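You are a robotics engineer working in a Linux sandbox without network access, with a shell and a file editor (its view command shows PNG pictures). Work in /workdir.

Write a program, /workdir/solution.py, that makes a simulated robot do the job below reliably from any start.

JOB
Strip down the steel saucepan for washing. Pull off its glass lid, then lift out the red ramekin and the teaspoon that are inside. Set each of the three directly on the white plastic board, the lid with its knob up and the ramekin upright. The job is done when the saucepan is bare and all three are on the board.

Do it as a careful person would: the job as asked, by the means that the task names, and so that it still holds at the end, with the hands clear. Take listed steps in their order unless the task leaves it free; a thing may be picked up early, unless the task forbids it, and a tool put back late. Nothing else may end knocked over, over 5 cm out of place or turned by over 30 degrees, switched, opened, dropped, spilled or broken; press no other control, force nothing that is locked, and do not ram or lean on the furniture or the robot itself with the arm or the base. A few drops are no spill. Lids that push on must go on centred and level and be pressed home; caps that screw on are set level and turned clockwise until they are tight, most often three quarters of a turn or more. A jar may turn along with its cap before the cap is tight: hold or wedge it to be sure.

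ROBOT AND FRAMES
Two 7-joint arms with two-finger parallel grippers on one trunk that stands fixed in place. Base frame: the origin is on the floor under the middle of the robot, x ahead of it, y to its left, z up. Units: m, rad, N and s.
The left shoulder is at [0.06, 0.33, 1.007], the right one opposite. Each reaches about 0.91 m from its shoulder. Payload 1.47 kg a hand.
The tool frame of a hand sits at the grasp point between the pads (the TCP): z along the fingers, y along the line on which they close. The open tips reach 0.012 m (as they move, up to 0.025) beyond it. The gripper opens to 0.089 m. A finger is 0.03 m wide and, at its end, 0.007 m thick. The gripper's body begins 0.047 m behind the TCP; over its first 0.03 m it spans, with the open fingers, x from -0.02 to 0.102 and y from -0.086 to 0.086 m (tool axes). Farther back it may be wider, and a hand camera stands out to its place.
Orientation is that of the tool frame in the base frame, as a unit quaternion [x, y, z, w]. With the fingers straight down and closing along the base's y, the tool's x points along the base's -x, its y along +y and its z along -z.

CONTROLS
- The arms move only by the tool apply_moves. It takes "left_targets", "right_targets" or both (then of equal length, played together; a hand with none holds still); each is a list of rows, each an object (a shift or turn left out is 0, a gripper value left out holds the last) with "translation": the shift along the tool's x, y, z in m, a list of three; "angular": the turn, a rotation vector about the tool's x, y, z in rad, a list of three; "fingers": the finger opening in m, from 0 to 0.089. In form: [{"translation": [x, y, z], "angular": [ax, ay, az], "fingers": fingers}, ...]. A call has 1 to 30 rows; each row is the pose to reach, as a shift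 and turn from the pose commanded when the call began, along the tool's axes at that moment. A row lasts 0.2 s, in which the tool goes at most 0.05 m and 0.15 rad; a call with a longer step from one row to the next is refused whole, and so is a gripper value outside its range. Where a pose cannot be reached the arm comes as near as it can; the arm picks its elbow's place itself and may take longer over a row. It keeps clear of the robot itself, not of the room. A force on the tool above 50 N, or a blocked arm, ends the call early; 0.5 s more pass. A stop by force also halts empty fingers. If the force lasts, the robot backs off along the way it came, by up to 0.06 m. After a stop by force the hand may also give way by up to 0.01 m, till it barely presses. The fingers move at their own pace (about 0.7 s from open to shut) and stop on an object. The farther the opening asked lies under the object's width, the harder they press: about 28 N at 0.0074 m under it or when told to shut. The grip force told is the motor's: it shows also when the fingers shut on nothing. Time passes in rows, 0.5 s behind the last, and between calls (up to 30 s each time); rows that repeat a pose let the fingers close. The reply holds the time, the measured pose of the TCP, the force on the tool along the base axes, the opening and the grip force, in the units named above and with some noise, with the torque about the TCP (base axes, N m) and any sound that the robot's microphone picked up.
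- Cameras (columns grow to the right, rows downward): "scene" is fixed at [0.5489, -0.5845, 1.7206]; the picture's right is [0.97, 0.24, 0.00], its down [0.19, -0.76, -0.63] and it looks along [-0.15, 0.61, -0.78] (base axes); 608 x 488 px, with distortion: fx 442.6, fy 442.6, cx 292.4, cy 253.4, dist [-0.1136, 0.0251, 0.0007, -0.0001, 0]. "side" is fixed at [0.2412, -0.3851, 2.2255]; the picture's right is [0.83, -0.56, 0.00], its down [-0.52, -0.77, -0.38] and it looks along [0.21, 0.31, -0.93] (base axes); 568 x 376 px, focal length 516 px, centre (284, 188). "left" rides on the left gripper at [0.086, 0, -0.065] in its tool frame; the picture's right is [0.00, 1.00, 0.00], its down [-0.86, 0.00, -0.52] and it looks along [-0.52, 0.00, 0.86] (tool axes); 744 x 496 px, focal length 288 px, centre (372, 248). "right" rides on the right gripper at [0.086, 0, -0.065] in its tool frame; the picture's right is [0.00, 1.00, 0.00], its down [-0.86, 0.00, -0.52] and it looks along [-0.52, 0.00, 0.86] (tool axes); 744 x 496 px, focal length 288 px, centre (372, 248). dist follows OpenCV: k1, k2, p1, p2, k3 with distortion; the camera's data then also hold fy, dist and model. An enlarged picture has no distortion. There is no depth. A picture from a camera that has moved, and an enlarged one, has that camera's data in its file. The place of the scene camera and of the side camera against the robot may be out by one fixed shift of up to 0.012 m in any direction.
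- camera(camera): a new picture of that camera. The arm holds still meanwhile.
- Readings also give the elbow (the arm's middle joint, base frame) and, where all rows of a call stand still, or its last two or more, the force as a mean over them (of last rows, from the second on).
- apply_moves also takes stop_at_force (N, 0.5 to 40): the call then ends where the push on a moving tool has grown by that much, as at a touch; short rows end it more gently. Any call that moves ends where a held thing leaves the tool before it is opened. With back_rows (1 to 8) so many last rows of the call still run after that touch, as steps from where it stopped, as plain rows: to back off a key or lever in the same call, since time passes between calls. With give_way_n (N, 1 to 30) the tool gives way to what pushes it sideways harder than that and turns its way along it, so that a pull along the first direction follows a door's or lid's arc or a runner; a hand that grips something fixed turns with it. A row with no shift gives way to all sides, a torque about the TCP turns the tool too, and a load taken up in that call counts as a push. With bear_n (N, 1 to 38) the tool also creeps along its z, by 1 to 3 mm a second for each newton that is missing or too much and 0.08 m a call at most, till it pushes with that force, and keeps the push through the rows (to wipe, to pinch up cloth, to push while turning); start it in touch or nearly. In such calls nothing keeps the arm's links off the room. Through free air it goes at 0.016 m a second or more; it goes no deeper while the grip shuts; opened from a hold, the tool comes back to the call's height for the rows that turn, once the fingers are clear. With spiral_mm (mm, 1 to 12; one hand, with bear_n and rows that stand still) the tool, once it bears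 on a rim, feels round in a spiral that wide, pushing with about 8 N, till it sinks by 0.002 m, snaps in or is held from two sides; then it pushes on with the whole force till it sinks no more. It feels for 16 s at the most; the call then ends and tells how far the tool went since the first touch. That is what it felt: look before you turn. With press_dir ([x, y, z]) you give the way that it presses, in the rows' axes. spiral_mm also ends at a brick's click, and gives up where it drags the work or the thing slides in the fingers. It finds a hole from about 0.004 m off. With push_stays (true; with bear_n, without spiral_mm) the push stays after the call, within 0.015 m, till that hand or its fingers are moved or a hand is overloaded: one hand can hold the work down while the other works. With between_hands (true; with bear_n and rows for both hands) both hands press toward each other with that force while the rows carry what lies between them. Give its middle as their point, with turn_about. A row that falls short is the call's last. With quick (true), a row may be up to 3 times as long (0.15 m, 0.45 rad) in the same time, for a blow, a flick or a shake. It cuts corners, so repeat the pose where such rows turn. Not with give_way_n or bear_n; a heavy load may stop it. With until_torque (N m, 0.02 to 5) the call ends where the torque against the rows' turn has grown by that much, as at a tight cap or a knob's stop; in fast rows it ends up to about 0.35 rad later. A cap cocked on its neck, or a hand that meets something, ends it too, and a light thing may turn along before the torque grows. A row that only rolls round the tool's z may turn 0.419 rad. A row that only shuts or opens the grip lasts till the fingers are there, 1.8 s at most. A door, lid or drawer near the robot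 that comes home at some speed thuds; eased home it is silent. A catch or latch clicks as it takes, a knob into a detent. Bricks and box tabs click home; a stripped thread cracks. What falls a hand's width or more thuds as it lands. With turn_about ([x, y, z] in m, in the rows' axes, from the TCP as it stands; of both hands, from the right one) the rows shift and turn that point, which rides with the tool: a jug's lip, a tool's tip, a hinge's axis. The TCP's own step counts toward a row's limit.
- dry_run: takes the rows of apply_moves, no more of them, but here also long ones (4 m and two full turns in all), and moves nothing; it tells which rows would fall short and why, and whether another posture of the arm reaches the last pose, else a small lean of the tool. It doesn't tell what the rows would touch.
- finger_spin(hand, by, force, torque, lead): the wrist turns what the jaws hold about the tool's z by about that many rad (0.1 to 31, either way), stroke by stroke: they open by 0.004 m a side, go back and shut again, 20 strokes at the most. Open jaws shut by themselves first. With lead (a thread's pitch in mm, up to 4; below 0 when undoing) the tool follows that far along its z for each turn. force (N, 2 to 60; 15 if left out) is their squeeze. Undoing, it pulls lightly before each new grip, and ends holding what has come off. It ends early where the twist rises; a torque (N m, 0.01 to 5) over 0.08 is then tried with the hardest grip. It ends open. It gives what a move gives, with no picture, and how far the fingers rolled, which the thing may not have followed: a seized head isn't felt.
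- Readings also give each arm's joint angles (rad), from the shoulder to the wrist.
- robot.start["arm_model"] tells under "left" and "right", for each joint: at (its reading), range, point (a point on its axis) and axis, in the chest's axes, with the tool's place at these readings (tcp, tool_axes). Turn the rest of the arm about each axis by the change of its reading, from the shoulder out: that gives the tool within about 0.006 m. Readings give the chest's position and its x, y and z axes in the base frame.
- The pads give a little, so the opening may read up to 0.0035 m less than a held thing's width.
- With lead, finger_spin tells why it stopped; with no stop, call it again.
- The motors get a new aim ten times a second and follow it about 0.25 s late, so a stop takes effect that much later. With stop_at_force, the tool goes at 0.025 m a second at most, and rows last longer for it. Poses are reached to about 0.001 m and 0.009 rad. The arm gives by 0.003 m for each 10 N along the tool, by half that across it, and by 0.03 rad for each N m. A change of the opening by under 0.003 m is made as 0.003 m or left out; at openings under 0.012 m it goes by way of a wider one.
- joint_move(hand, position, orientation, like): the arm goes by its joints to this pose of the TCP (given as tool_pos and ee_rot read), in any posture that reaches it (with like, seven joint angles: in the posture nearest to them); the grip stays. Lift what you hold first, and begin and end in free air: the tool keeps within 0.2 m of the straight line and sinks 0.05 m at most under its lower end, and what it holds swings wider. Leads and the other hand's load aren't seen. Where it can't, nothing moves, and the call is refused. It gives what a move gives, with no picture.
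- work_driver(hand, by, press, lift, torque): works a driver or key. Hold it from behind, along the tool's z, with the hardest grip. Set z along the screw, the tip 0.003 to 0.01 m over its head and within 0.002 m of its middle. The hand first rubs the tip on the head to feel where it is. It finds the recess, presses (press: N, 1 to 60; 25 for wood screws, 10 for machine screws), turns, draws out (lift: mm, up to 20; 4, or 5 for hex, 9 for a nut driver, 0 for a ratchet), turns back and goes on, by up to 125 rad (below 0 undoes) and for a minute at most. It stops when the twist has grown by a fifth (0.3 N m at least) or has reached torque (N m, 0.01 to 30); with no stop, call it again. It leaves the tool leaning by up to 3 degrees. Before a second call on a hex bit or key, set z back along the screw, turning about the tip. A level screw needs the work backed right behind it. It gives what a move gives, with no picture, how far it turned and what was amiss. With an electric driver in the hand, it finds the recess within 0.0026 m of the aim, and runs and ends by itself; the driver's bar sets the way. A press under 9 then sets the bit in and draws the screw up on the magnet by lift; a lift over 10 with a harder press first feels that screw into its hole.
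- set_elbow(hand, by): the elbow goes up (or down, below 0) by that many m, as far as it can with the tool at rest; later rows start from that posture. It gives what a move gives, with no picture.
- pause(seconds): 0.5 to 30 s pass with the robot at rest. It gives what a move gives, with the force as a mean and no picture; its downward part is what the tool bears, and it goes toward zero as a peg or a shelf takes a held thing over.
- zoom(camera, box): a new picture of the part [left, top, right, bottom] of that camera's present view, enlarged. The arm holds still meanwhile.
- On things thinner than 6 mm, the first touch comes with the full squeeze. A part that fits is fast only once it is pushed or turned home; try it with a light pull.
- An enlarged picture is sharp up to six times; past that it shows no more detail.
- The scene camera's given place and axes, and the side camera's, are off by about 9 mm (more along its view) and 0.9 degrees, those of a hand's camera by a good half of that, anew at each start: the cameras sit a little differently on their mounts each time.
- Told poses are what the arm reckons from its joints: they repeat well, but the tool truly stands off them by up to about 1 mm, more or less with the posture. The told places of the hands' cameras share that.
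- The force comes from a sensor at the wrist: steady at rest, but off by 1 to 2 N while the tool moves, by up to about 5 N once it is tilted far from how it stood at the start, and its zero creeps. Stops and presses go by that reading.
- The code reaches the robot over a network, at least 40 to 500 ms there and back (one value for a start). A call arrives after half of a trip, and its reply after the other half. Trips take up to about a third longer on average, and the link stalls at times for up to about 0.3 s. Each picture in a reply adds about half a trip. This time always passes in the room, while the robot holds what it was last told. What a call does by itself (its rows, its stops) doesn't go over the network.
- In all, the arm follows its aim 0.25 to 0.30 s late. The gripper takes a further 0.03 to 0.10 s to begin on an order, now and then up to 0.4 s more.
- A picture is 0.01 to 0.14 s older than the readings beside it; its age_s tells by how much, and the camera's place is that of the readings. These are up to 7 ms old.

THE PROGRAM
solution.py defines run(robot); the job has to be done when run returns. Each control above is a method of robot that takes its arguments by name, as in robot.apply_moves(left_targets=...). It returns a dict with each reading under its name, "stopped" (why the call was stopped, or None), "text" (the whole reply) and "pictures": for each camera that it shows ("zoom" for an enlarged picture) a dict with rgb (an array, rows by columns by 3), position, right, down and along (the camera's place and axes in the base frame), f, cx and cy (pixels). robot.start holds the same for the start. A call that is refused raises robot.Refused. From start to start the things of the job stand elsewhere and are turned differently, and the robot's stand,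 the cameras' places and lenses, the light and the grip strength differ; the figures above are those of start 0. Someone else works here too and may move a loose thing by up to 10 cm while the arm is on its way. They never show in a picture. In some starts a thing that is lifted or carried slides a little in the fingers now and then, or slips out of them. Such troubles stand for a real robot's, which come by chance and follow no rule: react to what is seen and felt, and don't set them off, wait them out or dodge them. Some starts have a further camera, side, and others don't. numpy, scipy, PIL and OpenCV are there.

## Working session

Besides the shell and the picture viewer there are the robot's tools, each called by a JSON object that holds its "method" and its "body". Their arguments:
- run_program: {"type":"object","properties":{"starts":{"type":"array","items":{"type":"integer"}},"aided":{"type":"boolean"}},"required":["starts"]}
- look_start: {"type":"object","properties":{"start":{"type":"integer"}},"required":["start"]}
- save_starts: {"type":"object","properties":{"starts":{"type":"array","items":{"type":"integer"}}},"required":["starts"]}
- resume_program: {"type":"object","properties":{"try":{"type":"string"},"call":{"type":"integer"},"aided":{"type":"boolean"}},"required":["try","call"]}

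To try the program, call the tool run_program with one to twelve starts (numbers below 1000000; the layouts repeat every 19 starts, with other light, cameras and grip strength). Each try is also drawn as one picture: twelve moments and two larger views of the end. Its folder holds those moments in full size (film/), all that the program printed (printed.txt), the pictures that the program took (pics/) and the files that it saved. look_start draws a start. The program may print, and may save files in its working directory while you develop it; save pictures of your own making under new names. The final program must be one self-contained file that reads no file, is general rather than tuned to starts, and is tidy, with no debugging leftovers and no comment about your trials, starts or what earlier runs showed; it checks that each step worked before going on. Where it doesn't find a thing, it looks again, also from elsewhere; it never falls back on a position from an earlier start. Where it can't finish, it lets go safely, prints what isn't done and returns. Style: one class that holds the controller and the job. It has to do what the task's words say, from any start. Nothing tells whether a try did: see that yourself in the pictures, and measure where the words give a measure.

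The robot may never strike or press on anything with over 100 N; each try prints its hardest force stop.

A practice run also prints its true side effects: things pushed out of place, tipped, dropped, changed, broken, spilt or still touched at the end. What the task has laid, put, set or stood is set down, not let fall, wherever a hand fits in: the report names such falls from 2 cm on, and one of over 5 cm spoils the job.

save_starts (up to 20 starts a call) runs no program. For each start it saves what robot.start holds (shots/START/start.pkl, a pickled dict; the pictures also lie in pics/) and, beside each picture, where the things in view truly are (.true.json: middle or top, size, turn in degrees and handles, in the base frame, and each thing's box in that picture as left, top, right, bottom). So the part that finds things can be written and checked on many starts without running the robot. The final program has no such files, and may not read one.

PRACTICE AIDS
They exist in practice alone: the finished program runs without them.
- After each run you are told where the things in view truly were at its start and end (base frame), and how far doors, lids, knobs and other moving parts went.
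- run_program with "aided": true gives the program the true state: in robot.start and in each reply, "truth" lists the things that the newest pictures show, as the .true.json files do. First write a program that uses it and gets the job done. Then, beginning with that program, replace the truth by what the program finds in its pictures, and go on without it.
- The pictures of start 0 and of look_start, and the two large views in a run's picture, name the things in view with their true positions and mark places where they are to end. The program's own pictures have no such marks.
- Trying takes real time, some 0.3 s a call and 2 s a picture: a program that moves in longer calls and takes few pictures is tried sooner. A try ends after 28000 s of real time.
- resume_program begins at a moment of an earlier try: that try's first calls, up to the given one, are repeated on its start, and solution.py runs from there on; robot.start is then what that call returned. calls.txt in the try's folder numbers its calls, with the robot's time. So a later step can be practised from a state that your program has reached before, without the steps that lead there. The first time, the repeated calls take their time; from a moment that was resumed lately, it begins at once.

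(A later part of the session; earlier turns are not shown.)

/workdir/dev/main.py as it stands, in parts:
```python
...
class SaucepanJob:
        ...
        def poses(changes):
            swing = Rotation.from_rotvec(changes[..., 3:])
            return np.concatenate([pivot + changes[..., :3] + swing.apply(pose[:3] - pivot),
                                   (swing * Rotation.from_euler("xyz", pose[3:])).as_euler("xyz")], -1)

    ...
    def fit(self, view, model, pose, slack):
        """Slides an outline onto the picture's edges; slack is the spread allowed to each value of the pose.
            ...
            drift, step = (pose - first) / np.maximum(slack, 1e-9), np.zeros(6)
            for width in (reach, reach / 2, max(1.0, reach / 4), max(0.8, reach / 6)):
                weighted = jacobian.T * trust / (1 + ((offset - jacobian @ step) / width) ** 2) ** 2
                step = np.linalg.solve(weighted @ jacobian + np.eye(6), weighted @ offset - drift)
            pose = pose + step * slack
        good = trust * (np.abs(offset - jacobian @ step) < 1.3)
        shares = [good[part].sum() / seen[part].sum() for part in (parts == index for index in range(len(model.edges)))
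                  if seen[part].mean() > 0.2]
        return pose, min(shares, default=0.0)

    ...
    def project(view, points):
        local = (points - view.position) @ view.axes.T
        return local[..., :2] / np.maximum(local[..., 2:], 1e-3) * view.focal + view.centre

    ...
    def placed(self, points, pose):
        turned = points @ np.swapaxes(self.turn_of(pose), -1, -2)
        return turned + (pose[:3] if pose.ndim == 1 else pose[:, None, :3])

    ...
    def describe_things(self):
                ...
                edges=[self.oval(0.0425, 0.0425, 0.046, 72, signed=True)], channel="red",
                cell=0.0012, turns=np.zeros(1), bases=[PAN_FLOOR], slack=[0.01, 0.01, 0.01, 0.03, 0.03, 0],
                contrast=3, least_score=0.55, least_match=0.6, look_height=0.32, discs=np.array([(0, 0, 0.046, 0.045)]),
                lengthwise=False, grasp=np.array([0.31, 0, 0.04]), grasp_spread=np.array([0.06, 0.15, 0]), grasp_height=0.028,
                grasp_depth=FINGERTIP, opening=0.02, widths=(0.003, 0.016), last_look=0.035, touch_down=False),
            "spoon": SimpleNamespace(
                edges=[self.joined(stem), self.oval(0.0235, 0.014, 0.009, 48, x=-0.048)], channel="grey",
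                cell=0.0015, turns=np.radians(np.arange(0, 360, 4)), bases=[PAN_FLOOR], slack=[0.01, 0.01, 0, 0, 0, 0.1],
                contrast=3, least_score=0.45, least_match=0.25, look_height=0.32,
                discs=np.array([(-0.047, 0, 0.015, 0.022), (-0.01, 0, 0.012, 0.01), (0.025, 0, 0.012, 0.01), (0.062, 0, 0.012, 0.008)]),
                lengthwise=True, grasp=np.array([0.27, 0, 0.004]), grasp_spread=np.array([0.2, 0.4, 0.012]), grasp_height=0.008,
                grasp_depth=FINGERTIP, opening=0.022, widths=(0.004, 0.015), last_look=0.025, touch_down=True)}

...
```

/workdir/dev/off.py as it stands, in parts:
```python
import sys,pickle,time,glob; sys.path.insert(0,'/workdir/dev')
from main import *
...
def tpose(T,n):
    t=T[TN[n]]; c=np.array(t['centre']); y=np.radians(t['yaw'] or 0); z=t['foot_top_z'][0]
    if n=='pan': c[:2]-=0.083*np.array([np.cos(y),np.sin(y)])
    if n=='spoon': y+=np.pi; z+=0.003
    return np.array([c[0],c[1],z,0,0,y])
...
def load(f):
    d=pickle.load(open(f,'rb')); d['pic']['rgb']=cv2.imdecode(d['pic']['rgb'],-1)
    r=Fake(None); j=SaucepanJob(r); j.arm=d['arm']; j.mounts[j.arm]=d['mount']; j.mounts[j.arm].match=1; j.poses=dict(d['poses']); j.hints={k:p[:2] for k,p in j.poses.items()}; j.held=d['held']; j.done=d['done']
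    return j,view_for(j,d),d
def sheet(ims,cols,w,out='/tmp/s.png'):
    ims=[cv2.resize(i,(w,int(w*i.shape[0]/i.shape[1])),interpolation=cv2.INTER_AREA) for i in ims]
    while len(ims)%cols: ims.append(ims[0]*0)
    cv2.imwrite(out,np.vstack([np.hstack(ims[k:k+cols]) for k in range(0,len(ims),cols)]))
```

View /workdir/runs/014_start4/film.png

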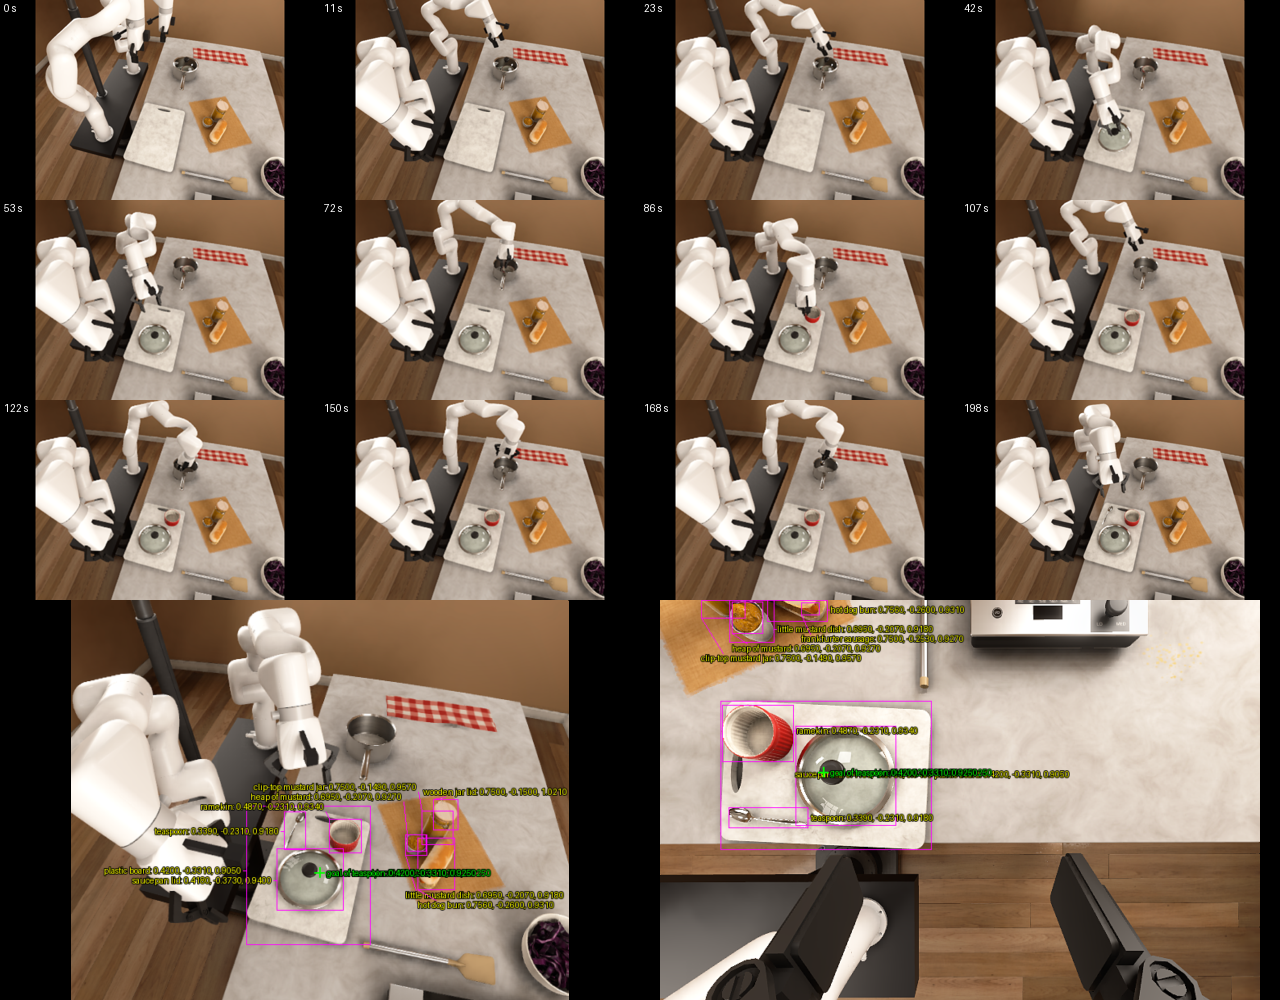

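```bash
cd /workdir && sed -n 124p runs/014_start4/log.txt; ls runs/014_start4 runs/014_start2 | head -80; grep -n "^70\b\|^ *70" runs/014_start4/calls.txt | cut -c1-400; grep -h "w 0.00[4-9]" runs/014_start*/log.txt | grep "l 3 " | cut -c1-90
```

```text
 132.2 #70    apply l 6 [0.4875, 0.2026, 1.0506] F [0.1, -0.1, 0.2] w 0.0 q [-0.1, 0.2, 0.6, 1.6, -0.2, 1.8, 2.1] row 6 (left hand): the held thing left the tool;  
runs/014_start2:
01_look_pan.pkl
02_look_board.pkl
03_look_lid.pkl
04_approach_lid.pkl
05_approach_lid_late.pkl
06_set_down_lid.pkl
07_set_down_lid_late.pkl
08_look_board.pkl
09_look_ramekin.pkl
10_approach_ramekin.pkl
11_approach_ramekin_late.pkl
12_set_down_ramekin.pkl
13_set_down_ramekin_late.pkl
14_look_board.pkl
15_look_spoon.pkl
16_approach_spoon.pkl
17_approach_spoon_late.pkl
18_look_board.pkl
19_look_spoon.pkl
20_approach_spoon.pkl
21_approach_spoon_late.pkl
22_set_down_spoon.pkl
23_set_down_spoon_late.pkl
24_look_board.pkl
calls.txt
film
film.png
log.txt
pics
printed.txt
solution.py

runs/014_start4:
01_look_pan.pkl
02_look_pan.pkl
03_look_board.pkl
04_look_lid.pkl
05_approach_lid.pkl
06_approach_lid_late.pkl
07_set_down_lid.pkl
08_set_down_lid_late.pkl
09_look_board.pkl
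10_look_ramekin.pkl
11_approach_ramekin.pkl
12_approach_ramekin_late.pkl
13_set_down_ramekin.pkl
14_set_down_ramekin_late.pkl
15_look_board.pkl
16_look_spoon.pkl
17_approach_spoon.pkl
18_approach_spoon_late.pkl
19_look_board.pkl
20_look_spoon.pkl
21_approach_spoon.pkl
22_approach_spoon_late.pkl
23_set_down_spoon.pkl
24_set_down_spoon_late.pkl
25_look_board.pkl
calls.txt
film
film.png
log.txt
pics
printed.txt
solution.py
70:70 132.2 s apply_moves
  86.6 #41    apply l 3 [0.501, 0.2446, 0.9597] F [0.0, 0.4, 3.4] w 0.0088 q [0.5, -0.1, -
 176.1 #80    apply l 3 [0.5199, 0.2527, 0.9332] F [0.1, -0.3, 0.2] w 0.0066 q [0.6, -0.0,
 145.3 #80    apply l 3 [0.5022, 0.2669, 0.9329] F [0.0, -0.8, 0.6] w 0.0071 q [0.6, -0.1,
  88.0 #41    apply l 3 [0.5509, 0.2455, 0.9604] F [-1.0, 0.1, 3.9] w 0.0088 q [0.4, 0.1, 
 152.2 #67    apply l 3 [0.5413, 0.2506, 0.9372] F [0.4, -0.1, 0.7] w 0.006 q [-0.1, 0.4, 
  86.2 #41    apply l 3 [0.5008, 0.2459, 0.9604] F [-1.0, 1.0, 3.7] w 0.0088 q [0.5, -0.1,
 147.4 #67    apply l 3 [0.4887, 0.254, 0.9363] F [0.2, 0.4, 0.3] w 0.0064 q [-0.3, 0.2, 0
  71.8 #41    apply l 3 [0.5501, 0.295, 0.9591] F [1.0, 0.0, 2.6] w 0.0088 q [0.3, 0.1, -0
 153.2 #80    apply l 3 [0.5386, 0.306, 0.9358] F [-0.1, -0.1, -0.2] w 0.0064 q [-0.3, 0.3
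  75.5 #43    apply l 3 [0.5002, 0.1956, 0.9591] F [-0.1, 1.1, 3.4] w 0.009 q [0.6, -0.1, 
 130.2 #69    apply l 3 [0.4881, 0.2023, 0.9368] F [-0.1, -0.6, 0.8] w 0.0062 q [-0.2, 0.3
 166.4 #88    apply l 3 [0.494, 0.2034, 0.9358] F [0.3, 0.1, -0.1] w 0.0062 q [-0.2, 0.2, 
 176.8 #91    apply l 3 [0.335, -0.227, 1.0498] F [-0.1, 0.3, -0.1] w 0.0062 q [0.2, 0.4, 
```

```bash
cd /workdir && cat > /tmp/t10.py <<'E'
import sys; sys.path.insert(0,'dev')
from off import *
ims=[]
for f in sys.argv[1:]:
    j,v,d=load(f); m=j.models['spoon']; p=j.poses['spoon']
    q,mt=j.fit(v,m,p,m.slack)
    im=v.rgb[...,::-1].astype(np.uint8).copy(); im[v.clear==0]//=2
    im=cv2.resize(im,None,fx=3,fy=3,interpolation=cv2.INTER_CUBIC)
    P=np.vstack([j.project(v,j.placed(e.points,q)) for e in m.edges])
    for u in P: cv2.circle(im,tuple(((u+0.5)*3).astype(int)),1,(0,255,0),-1)
    c=(P.mean(0)*3).astype(int); x0=np.clip(c[0]-350,0,im.shape[1]-700); y0=np.clip(c[1]-450,0,im.shape[0]-900)
    im=im[y0:y0+900,x0:x0+700].copy(); cv2.putText(im,'%s %.2f'%(f[5:22],mt),(5,30),0,1,(0,255,255),2); ims.append(im)
sheet(ims,4,350)
E
python /tmp/t10.py runs/014_start2/17*pkl runs/014_start2/21*pkl runs/014_start12/17*pkl runs/014_start12/21*pkl runs/014_start16/17*pkl runs/014_start4/18*pkl runs/014_start17/17*pkl runs/014_start18/17*pkl
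```

```text
(no output)
```

View /tmp/s.png

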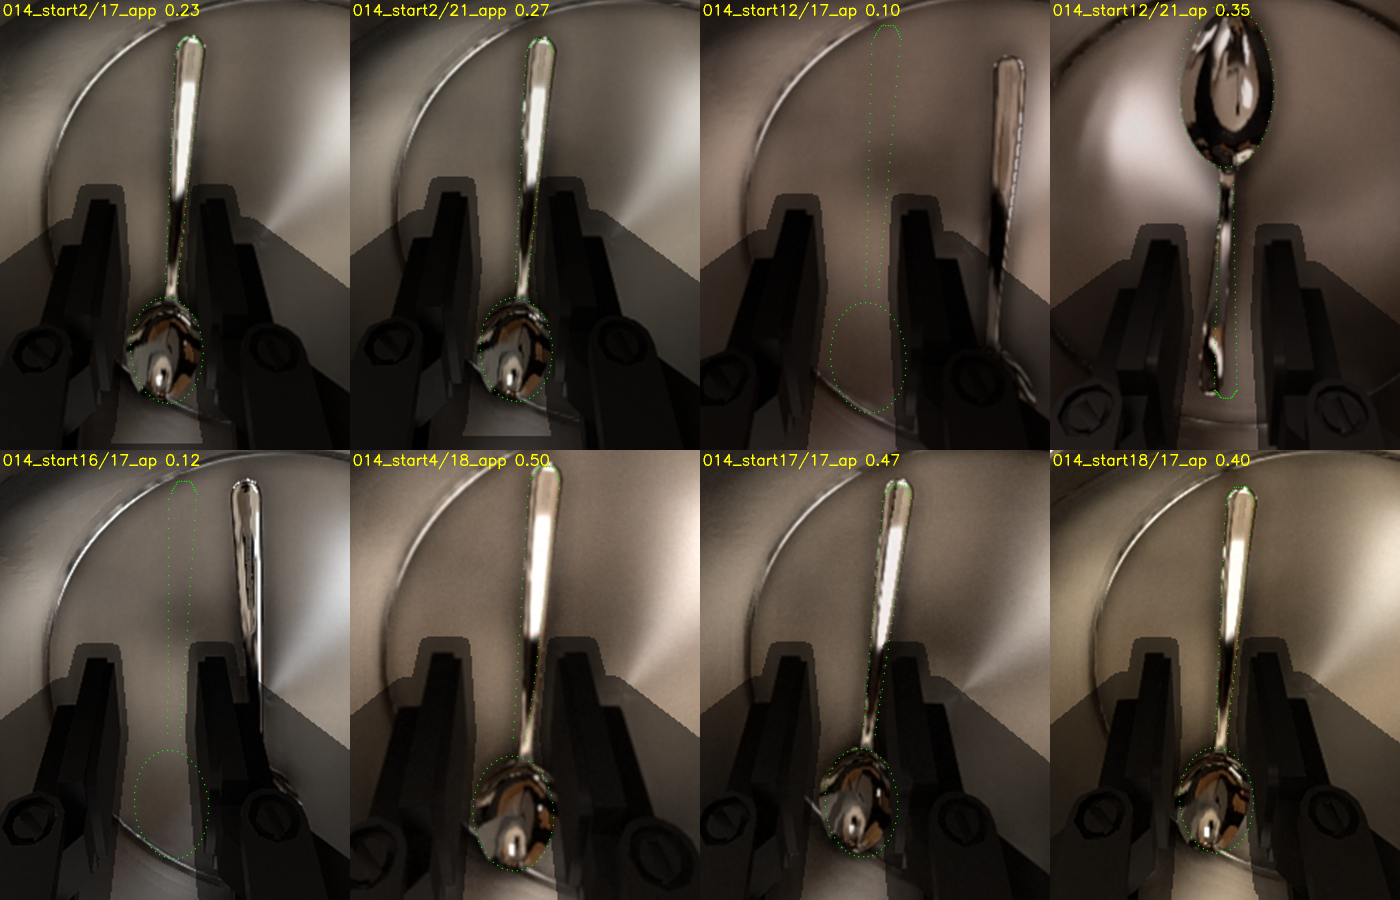

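```bash
cd /workdir && cp dev/main.py /tmp/main_bak.py && cat > /tmp/t11.py <<'E'
import sys; sys.path.insert(0,'dev')
import re
src=open('dev/main.py').read().replace("        return pose, min(shares, default=0.0)","        self.dbg=[(round(seen[parts==i].mean(),2), round(good[parts==i].sum()/max(1,seen[parts==i].sum()),2)) for i in range(len(model.edges))]\n        return pose, min(shares, default=0.0)")
open('/tmp/dbg/main.py','w').write(src)
E
mkdir -p /tmp/dbg && python /tmp/t11.py && sed 's#/workdir/dev#/tmp/dbg#' dev/off.py > /tmp/dbg/off.py && cat > /tmp/t11b.py <<'E'
import sys; sys.path.insert(0,'/tmp/dbg')
from off import *
for name in ('spoon','ramekin','lid'):
  for f in sorted(glob.glob(f'runs/0[01][0-9]*/*approach_{name}_late.pkl')):
    if name!='spoon' and '/014' not in f: continue
    j,v,d=load(f); m=j.models[name]; p=j.poses[name]
    q,mt=j.fit(v,m,p,m.slack); t=tpose(d['truth'],name)
    print(name,f[5:20],'off %2d'%(np.linalg.norm((q-t)[:2])*1000),[(float(a),float(b)) for a,b in j.dbg])
E
python /tmp/t11b.py
```

```text
spoon 008_start1/17_a off  1 [(0.92, 0.52), (0.83, 0.47)]
spoon 009_start10/17_ off  1 [(0.84, 0.82), (0.71, 0.28)]
spoon 009_start11/17_ off  2 [(1.0, 0.57), (0.79, 0.44)]
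spoon 009_start12/17_ off 40 [(0.92, 0.14), (0.81, 0.2)]
spoon 009_start12/21_ off  1 [(1.0, 0.64), (0.77, 0.37)]
spoon 009_start15/17_ off 27 [(1.0, 0.06), (0.5, 0.23)]
spoon 009_start15/22_ off  2 [(1.0, 0.7), (0.33, 0.58)]
spoon 009_start2/17_a off  2 [(0.92, 0.51), (0.81, 0.55)]
spoon 009_start3/17_a off 30 [(0.84, 0.07), (0.65, 0.16)]
spoon 009_start3/21_a off  2 [(1.0, 0.41), (0.79, 0.44)]
spoon 009_start7/17_a off  7 [(0.85, 0.47), (0.81, 0.42)]
spoon 009_start8/17_a off  3 [(0.96, 0.4), (0.81, 0.52)]
spoon 009_start9/17_a off 27 [(0.92, 0.08), (1.0, 0.14)]
spoon 009_start9/21_a off  1 [(1.0, 0.7), (0.79, 0.42)]
spoon 013_start14/17_ off 33 [(1.0, 0.08), (1.0, 0.15)]
spoon 013_start14/21_ off  5 [(1.0, 0.54), (1.0, 0.7)]
spoon 013_start15/17_ off  8 [(1.0, 0.59), (1.0, 0.39)]
spoon 014_start12/17_ off 42 [(1.0, 0.1), (0.69, 0.28)]
spoon 014_start12/21_ off  2 [(1.0, 0.35), (1.0, 0.71)]
spoon 014_start16/17_ off 27 [(0.97, 0.12), (0.67, 0.24)]
spoon 014_start16/21_ off  4 [(1.0, 0.58), (1.0, 0.68)]
spoon 014_start17/17_ off  1 [(0.82, 0.75), (0.69, 0.47)]
spoon 014_start18/17_ off  1 [(1.0, 0.66), (0.65, 0.4)]
spoon 014_start2/17_a off  0 [(1.0, 0.75), (0.73, 0.23)]
spoon 014_start2/21_a off  0 [(0.92, 0.63), (0.73, 0.27)]
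spoon 014_start4/18_a off  0 [(1.0, 0.5), (0.73, 0.61)]
spoon 014_start4/22_a off  1 [(1.0, 0.67), (0.62, 0.58)]
ramekin 014_start12/11_ off  1 [(0.74, 0.98)]
ramekin 014_start16/11_ off  0 [(0.74, 0.99)]
ramekin 014_start17/11_ off  1 [(0.75, 0.98)]
ramekin 014_start18/11_ off  0 [(0.74, 0.98)]
ramekin 014_start2/11_a off  0 [(0.72, 0.98)]
ramekin 014_start4/12_a off  0 [(0.75, 0.98)]
lid 014_start12/05_ off  0 [(0.71, 0.82), (1.0, 0.93)]
lid 014_start16/05_ off  1 [(0.7, 0.87), (1.0, 0.96)]
lid 014_start17/05_ off  1 [(0.71, 0.88), (1.0, 0.96)]
lid 014_start18/05_ off  0 [(0.71, 0.87), (1.0, 0.95)]
lid 014_start2/05_a off  0 [(0.64, 0.85), (1.0, 0.96)]
lid 014_start4/06_a off  1 [(0.71, 0.85), (1.0, 0.93)]
```

```bash
cd /workdir && sed -i 's/least_score=0.45, least_match=0.25/least_score=0.45, least_match=0.17/' dev/main.py && grep -n "least_match=0.17" dev/main.py | cut -c1-60 && cat dev/main.py dev/wrap.py > solution.py && for s in 2 4 12 16 17 18; do echo "== $s"; grep -E "hold (lid|ramekin)|set_down (lid|ramekin)|board moved|detect (board|pan)" runs/014_start$s/log.txt | cut -c8-110 | awk '{printf "%s | ", $0} END {print ""}' | sed 's/  */ /g' | cut -c1-1500; done
```

```text
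772:                contrast=3, least_score=0.45, least_matc
== 2
#4 detect pan True score 0.69 [0.558 0.303 0.9 ] | #7 detect board True score 0.89 [ 0.46 -0.248 0.9 ] | #9 detect pan True score 0.69 [0.5575 0.3014 0.9 ] | #20 hold lid match 0.88 shift [ 0. -0. -0.] tilt 0.0 true 0 [-0. 0.] | #20 board moved False match 0.65 | #22 hold lid match 0.90 shift [ 0. -0. -0.] tilt 0.1 true 0 [-0. 1.] | #25 set_down lid True [ 0.4485 -0.2925 0.91 -0.003 -0.0017 -1.2876] | #31 detect board True score 0.92 [ 0.4616 -0.2452 0.9 ] | #33 detect pan True score 0.73 [0.5629 0.3029 0.9 ] | #44 hold ramekin match 0.92 shift [-2. 2. -4.] tilt 4.5 true 6 [-1. 0.] | #44 board moved False match 0.75 | #46 hold ramekin match 0.91 shift [-0. -0. 0.] tilt 0.4 true 1 [-0. 1.] | #49 set_down ramekin True [ 0.388 -0.1474 0.9101 0.0011 -0.0104 0.1688] | #55 detect board True score 0.92 [ 0.462 -0.2454 0.9 ] | #57 detect pan True score 0.67 [0.5581 0.3028 0.9 ] | #68 detect board True score 0.90 [ 0.4623 -0.2449 0.9 ] | #70 detect pan True score 0.66 [0.5641 0.3001 0.9 ] | #84 board moved False match -1.00 | #95 detect board True score 0.92 [ 0.4619 -0.2456 0.9 ] | 
== 4
#4 detect pan True score 0.69 [0.513 0.195 0.9 ] | #6 detect pan True score 0.67 [0.5056 0.2055 0.9 ] | #9 detect board True score 0.99 [ 0.416 -0.328 0.9 ] | #11 detect pan True score 0.69 [0.5065 0.2056 0.9 ] | #22 hold lid match 0.87 shift [-1. -1. -4.] tilt 1.7 true 2 [-0. -0.] | #22 board moved False match 0.62 | #24 hold lid match 0.88 shift [ 0. -0. -0.] tilt 0.1 true 0 [-0. -0.] | #27 set_down lid True [ 0.4173 -0.3737 0.9102 -0.0012 -0.0015 -0.6024] | #33 detect board True score 0.95 [ 0.418 -0.329 0.9 ] | #35 detect pan True score 0.74 [0.513 0.1994 0.9 ] | #46 hold ramekin match 0.92 shift [-1. 2. -2.] tilt 4.3 true 6 [-1.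 -0.] | #46 board moved False match 0.93 | #48 hold ramekin match 0.92 shift [-0. 0. -0.] tilt 0.3 true 1 [-0. 1.] | #51 set_down ramekin True [ 0.4871 -0.2301 0.9107 0.0031 -0.0065 -0.0046] | #57 detect board True score 0.95 [ 0.4184 -0.3275 0.9 ] | #59 detect pan True score 0.65 [0.5072 0.2027 0.9 ] | #76 detect board True score 0.95 [ 0.4184 -0.3314 0.9 ] | #78 detect pan True score 0.67 [0.5137 0.2002 0.9 ] | #92 board moved False match 0.67 | #103 detect board True score 0.95 [ 0.4181 -0.3282 0.9 ] | 
== 12
#4 detect pan True score 0.69 [0.507 0.255 0.9 ] | #7 detect board True score 0.92 [ 0.428 -0.26 0.9 ] | #9 detect pan True score 0.65 [0.5076 0.2548 0.9 ] | #20 hold lid match 0.88 shift [ 1. -0. 0.] tilt 1.3 true 1 [-1. -1.] | #20 board moved False match 0.80 | #22 hold lid match 0.87 shift [0. 0. 0.] tilt 0.3 true 1 [-2. -0.] | #25 set_down lid True [ 0.4469 -0.3023 0.9102 0.0061 -0.0034 -0.7107] | #31 detect board True score 0.93 [ 0.4312 -0.2618 0.9 ] | #33 detect pan True score 0.73 [0.514 0.2497 0.9 ] | #44 hold ramekin match 0.88 shift [-0. 1. -1.] tilt 3.6 true 5 [-2. -3.] | #44 board moved False match 0.77 | #46 hold ramekin match 0.93 shift [ 1. 1. -1.] tilt 0.3 true 2 [-0. 0.] | #49 set_down ramekin True [ 0.5016 -0.1578 0.9115 0.0061 0.0003 -0.2475] | #55 detect board True score 0.90 [ 0.4311 -0.2587 0.9 ] | #57 detect pan True score 0.65 [0.5138 0.247 0.9 ] | #68 detect board True score 0.91 [ 0.4312 -0.2586 0.9 ] | #70 detect pan True score 0.70 [0.5114 0.2504 0.9 ] | #83 board moved False match 0.98 | #94 detect board True score 0.90 [ 0.4308 -0.2583 0.9 ] | 
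== 16
#4 detect pan True score 0.70 [0.507 0.255 0.9 ] | #7 detect board True score 0.94 [ 0.408 -0.224 0.9 ] | #9 detect pan True score 0.69 [0.5082 0.256 0.9 ] | #20 hold lid match 0.91 shift [-4. -4. -6.] tilt 5.3 true 6 [-1. -3.] | #20 board moved False match 0.72 | #22 hold lid match 0.91 shift [ 0. -0. -0.] tilt 0.2 true 1 [-0. 1.] | #25 set_down lid True [ 0.4256 -0.2709 0.9101 0.0093 -0.0022 -0.4973] | #31 detect board True score 0.91 [ 0.4098 -0.224 0.9 ] | #33 detect pan True score 0.73 [0.5152 0.2477 0.9 ] | #44 hold ramekin match 0.95 shift [-5. -4. -7.] tilt 10.9 true 12 [-2. -2.] | #44 board moved False match 0.67 | #46 hold ramekin match 0.92 shift [ 0. -0. -0.] tilt 0.2 true 1 [ 1. -0.] | #49 set_down ramekin True [ 0.4849 -0.126 0.911 -0.0047 -0.0132 0.0173] | #55 detect board True score 0.89 [ 0.41 -0.2242 0.9 ] | #57 detect pan True score 0.66 [0.5096 0.2543 0.9 ] | #68 detect board True score 0.89 [ 0.406 -0.2245 0.9 ] | #70 detect pan True score 0.70 [0.5132 0.2508 0.9 ] | #83 board moved False match 0.99 | #94 detect board True score 0.89 [ 0.4095 -0.2279 0.9 ] | 
== 17
#4 detect pan True score 0.66 [0.558 0.258 0.9 ] | #7 detect board True score 0.93 [ 0.496 -0.22 0.9 ] | #9 detect pan True score 0.68 [0.5562 0.2548 0.9 ] | #20 hold lid match 0.90 shift [ 1. -0. 0.] tilt 0.8 true 1 [1. 1.] | #20 board moved False match 0.69 | #22 hold lid match 0.93 shift [-0. 0. 0.] tilt 0.3 true 0 [1. 1.] | #25 set_down lid True [ 0.5392 -0.2321 0.9112 0.0013 0.0001 -0.2299] | #31 detect board True score 0.93 [ 0.4948 -0.2199 0.9 ] | #33 detect pan True score 0.74 [0.5633 0.2535 0.9 ] | #44 hold ramekin match 0.94 shift [-1. 0. -2.] tilt 4.3 true 5 [-1. -1.] | #44 board moved False match 0.89 | #46 hold ramekin match 0.95 shift [ 0. 0. -0.] tilt 0.2 true 2 [0. 0.]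 | #49 set_down ramekin True [ 0.3887 -0.2699 0.9119 -0.0043 -0.0044 -0.2044] | #55 detect board True score 0.91 [ 0.4953 -0.2198 0.9 ] | #57 detect pan True score 0.69 [0.5588 0.2553 0.9 ] | #70 board moved False match -1.00 | #81 detect board True score 0.91 [ 0.4949 -0.2195 0.9 ] | 
== 18
#4 detect pan True score 0.70 [0.507 0.255 0.9 ] | #7 detect board True score 0.94 [ 0.456 -0.2 0.9 ] | #9 detect pan True score 0.68 [0.5082 0.2519 0.9 ] | #20 hold lid match 0.89 shift [-1. -1. 0.] tilt 0.4 true 0 [0. 1.] | #20 board moved False match 0.83 | #22 hold lid match 0.91 shift [-0. 0. 0.] tilt 0.5 true 0 [-0. 1.] | #25 set_down lid True [ 0.501 -0.2185 0.9111 -0.003 -0.0062 -0.863 ] | #31 detect board True score 0.96 [ 0.4553 -0.2016 0.9 ] | #33 detect pan True score 0.74 [0.515 0.2464 0.9 ] | #44 hold ramekin match 0.96 shift [-1. 2. -1.] tilt 4.3 true 5 [-1. -1.] | #44 board moved False match 0.89 | #46 hold ramekin match 0.94 shift [ 1. 1. -1.] tilt 0.4 true 2 [0. 1.] | #49 set_down ramekin True [ 0.3542 -0.2692 0.9118 0.0028 -0.0059 -0.2243] | #55 detect board True score 0.93 [ 0.4558 -0.2013 0.9 ] | #57 detect pan True score 0.65 [0.5086 0.253 0.9 ] | #70 board moved False match -1.00 | #81 detect board True score 0.94 [ 0.4557 -0.2016 0.9 ] | 
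```

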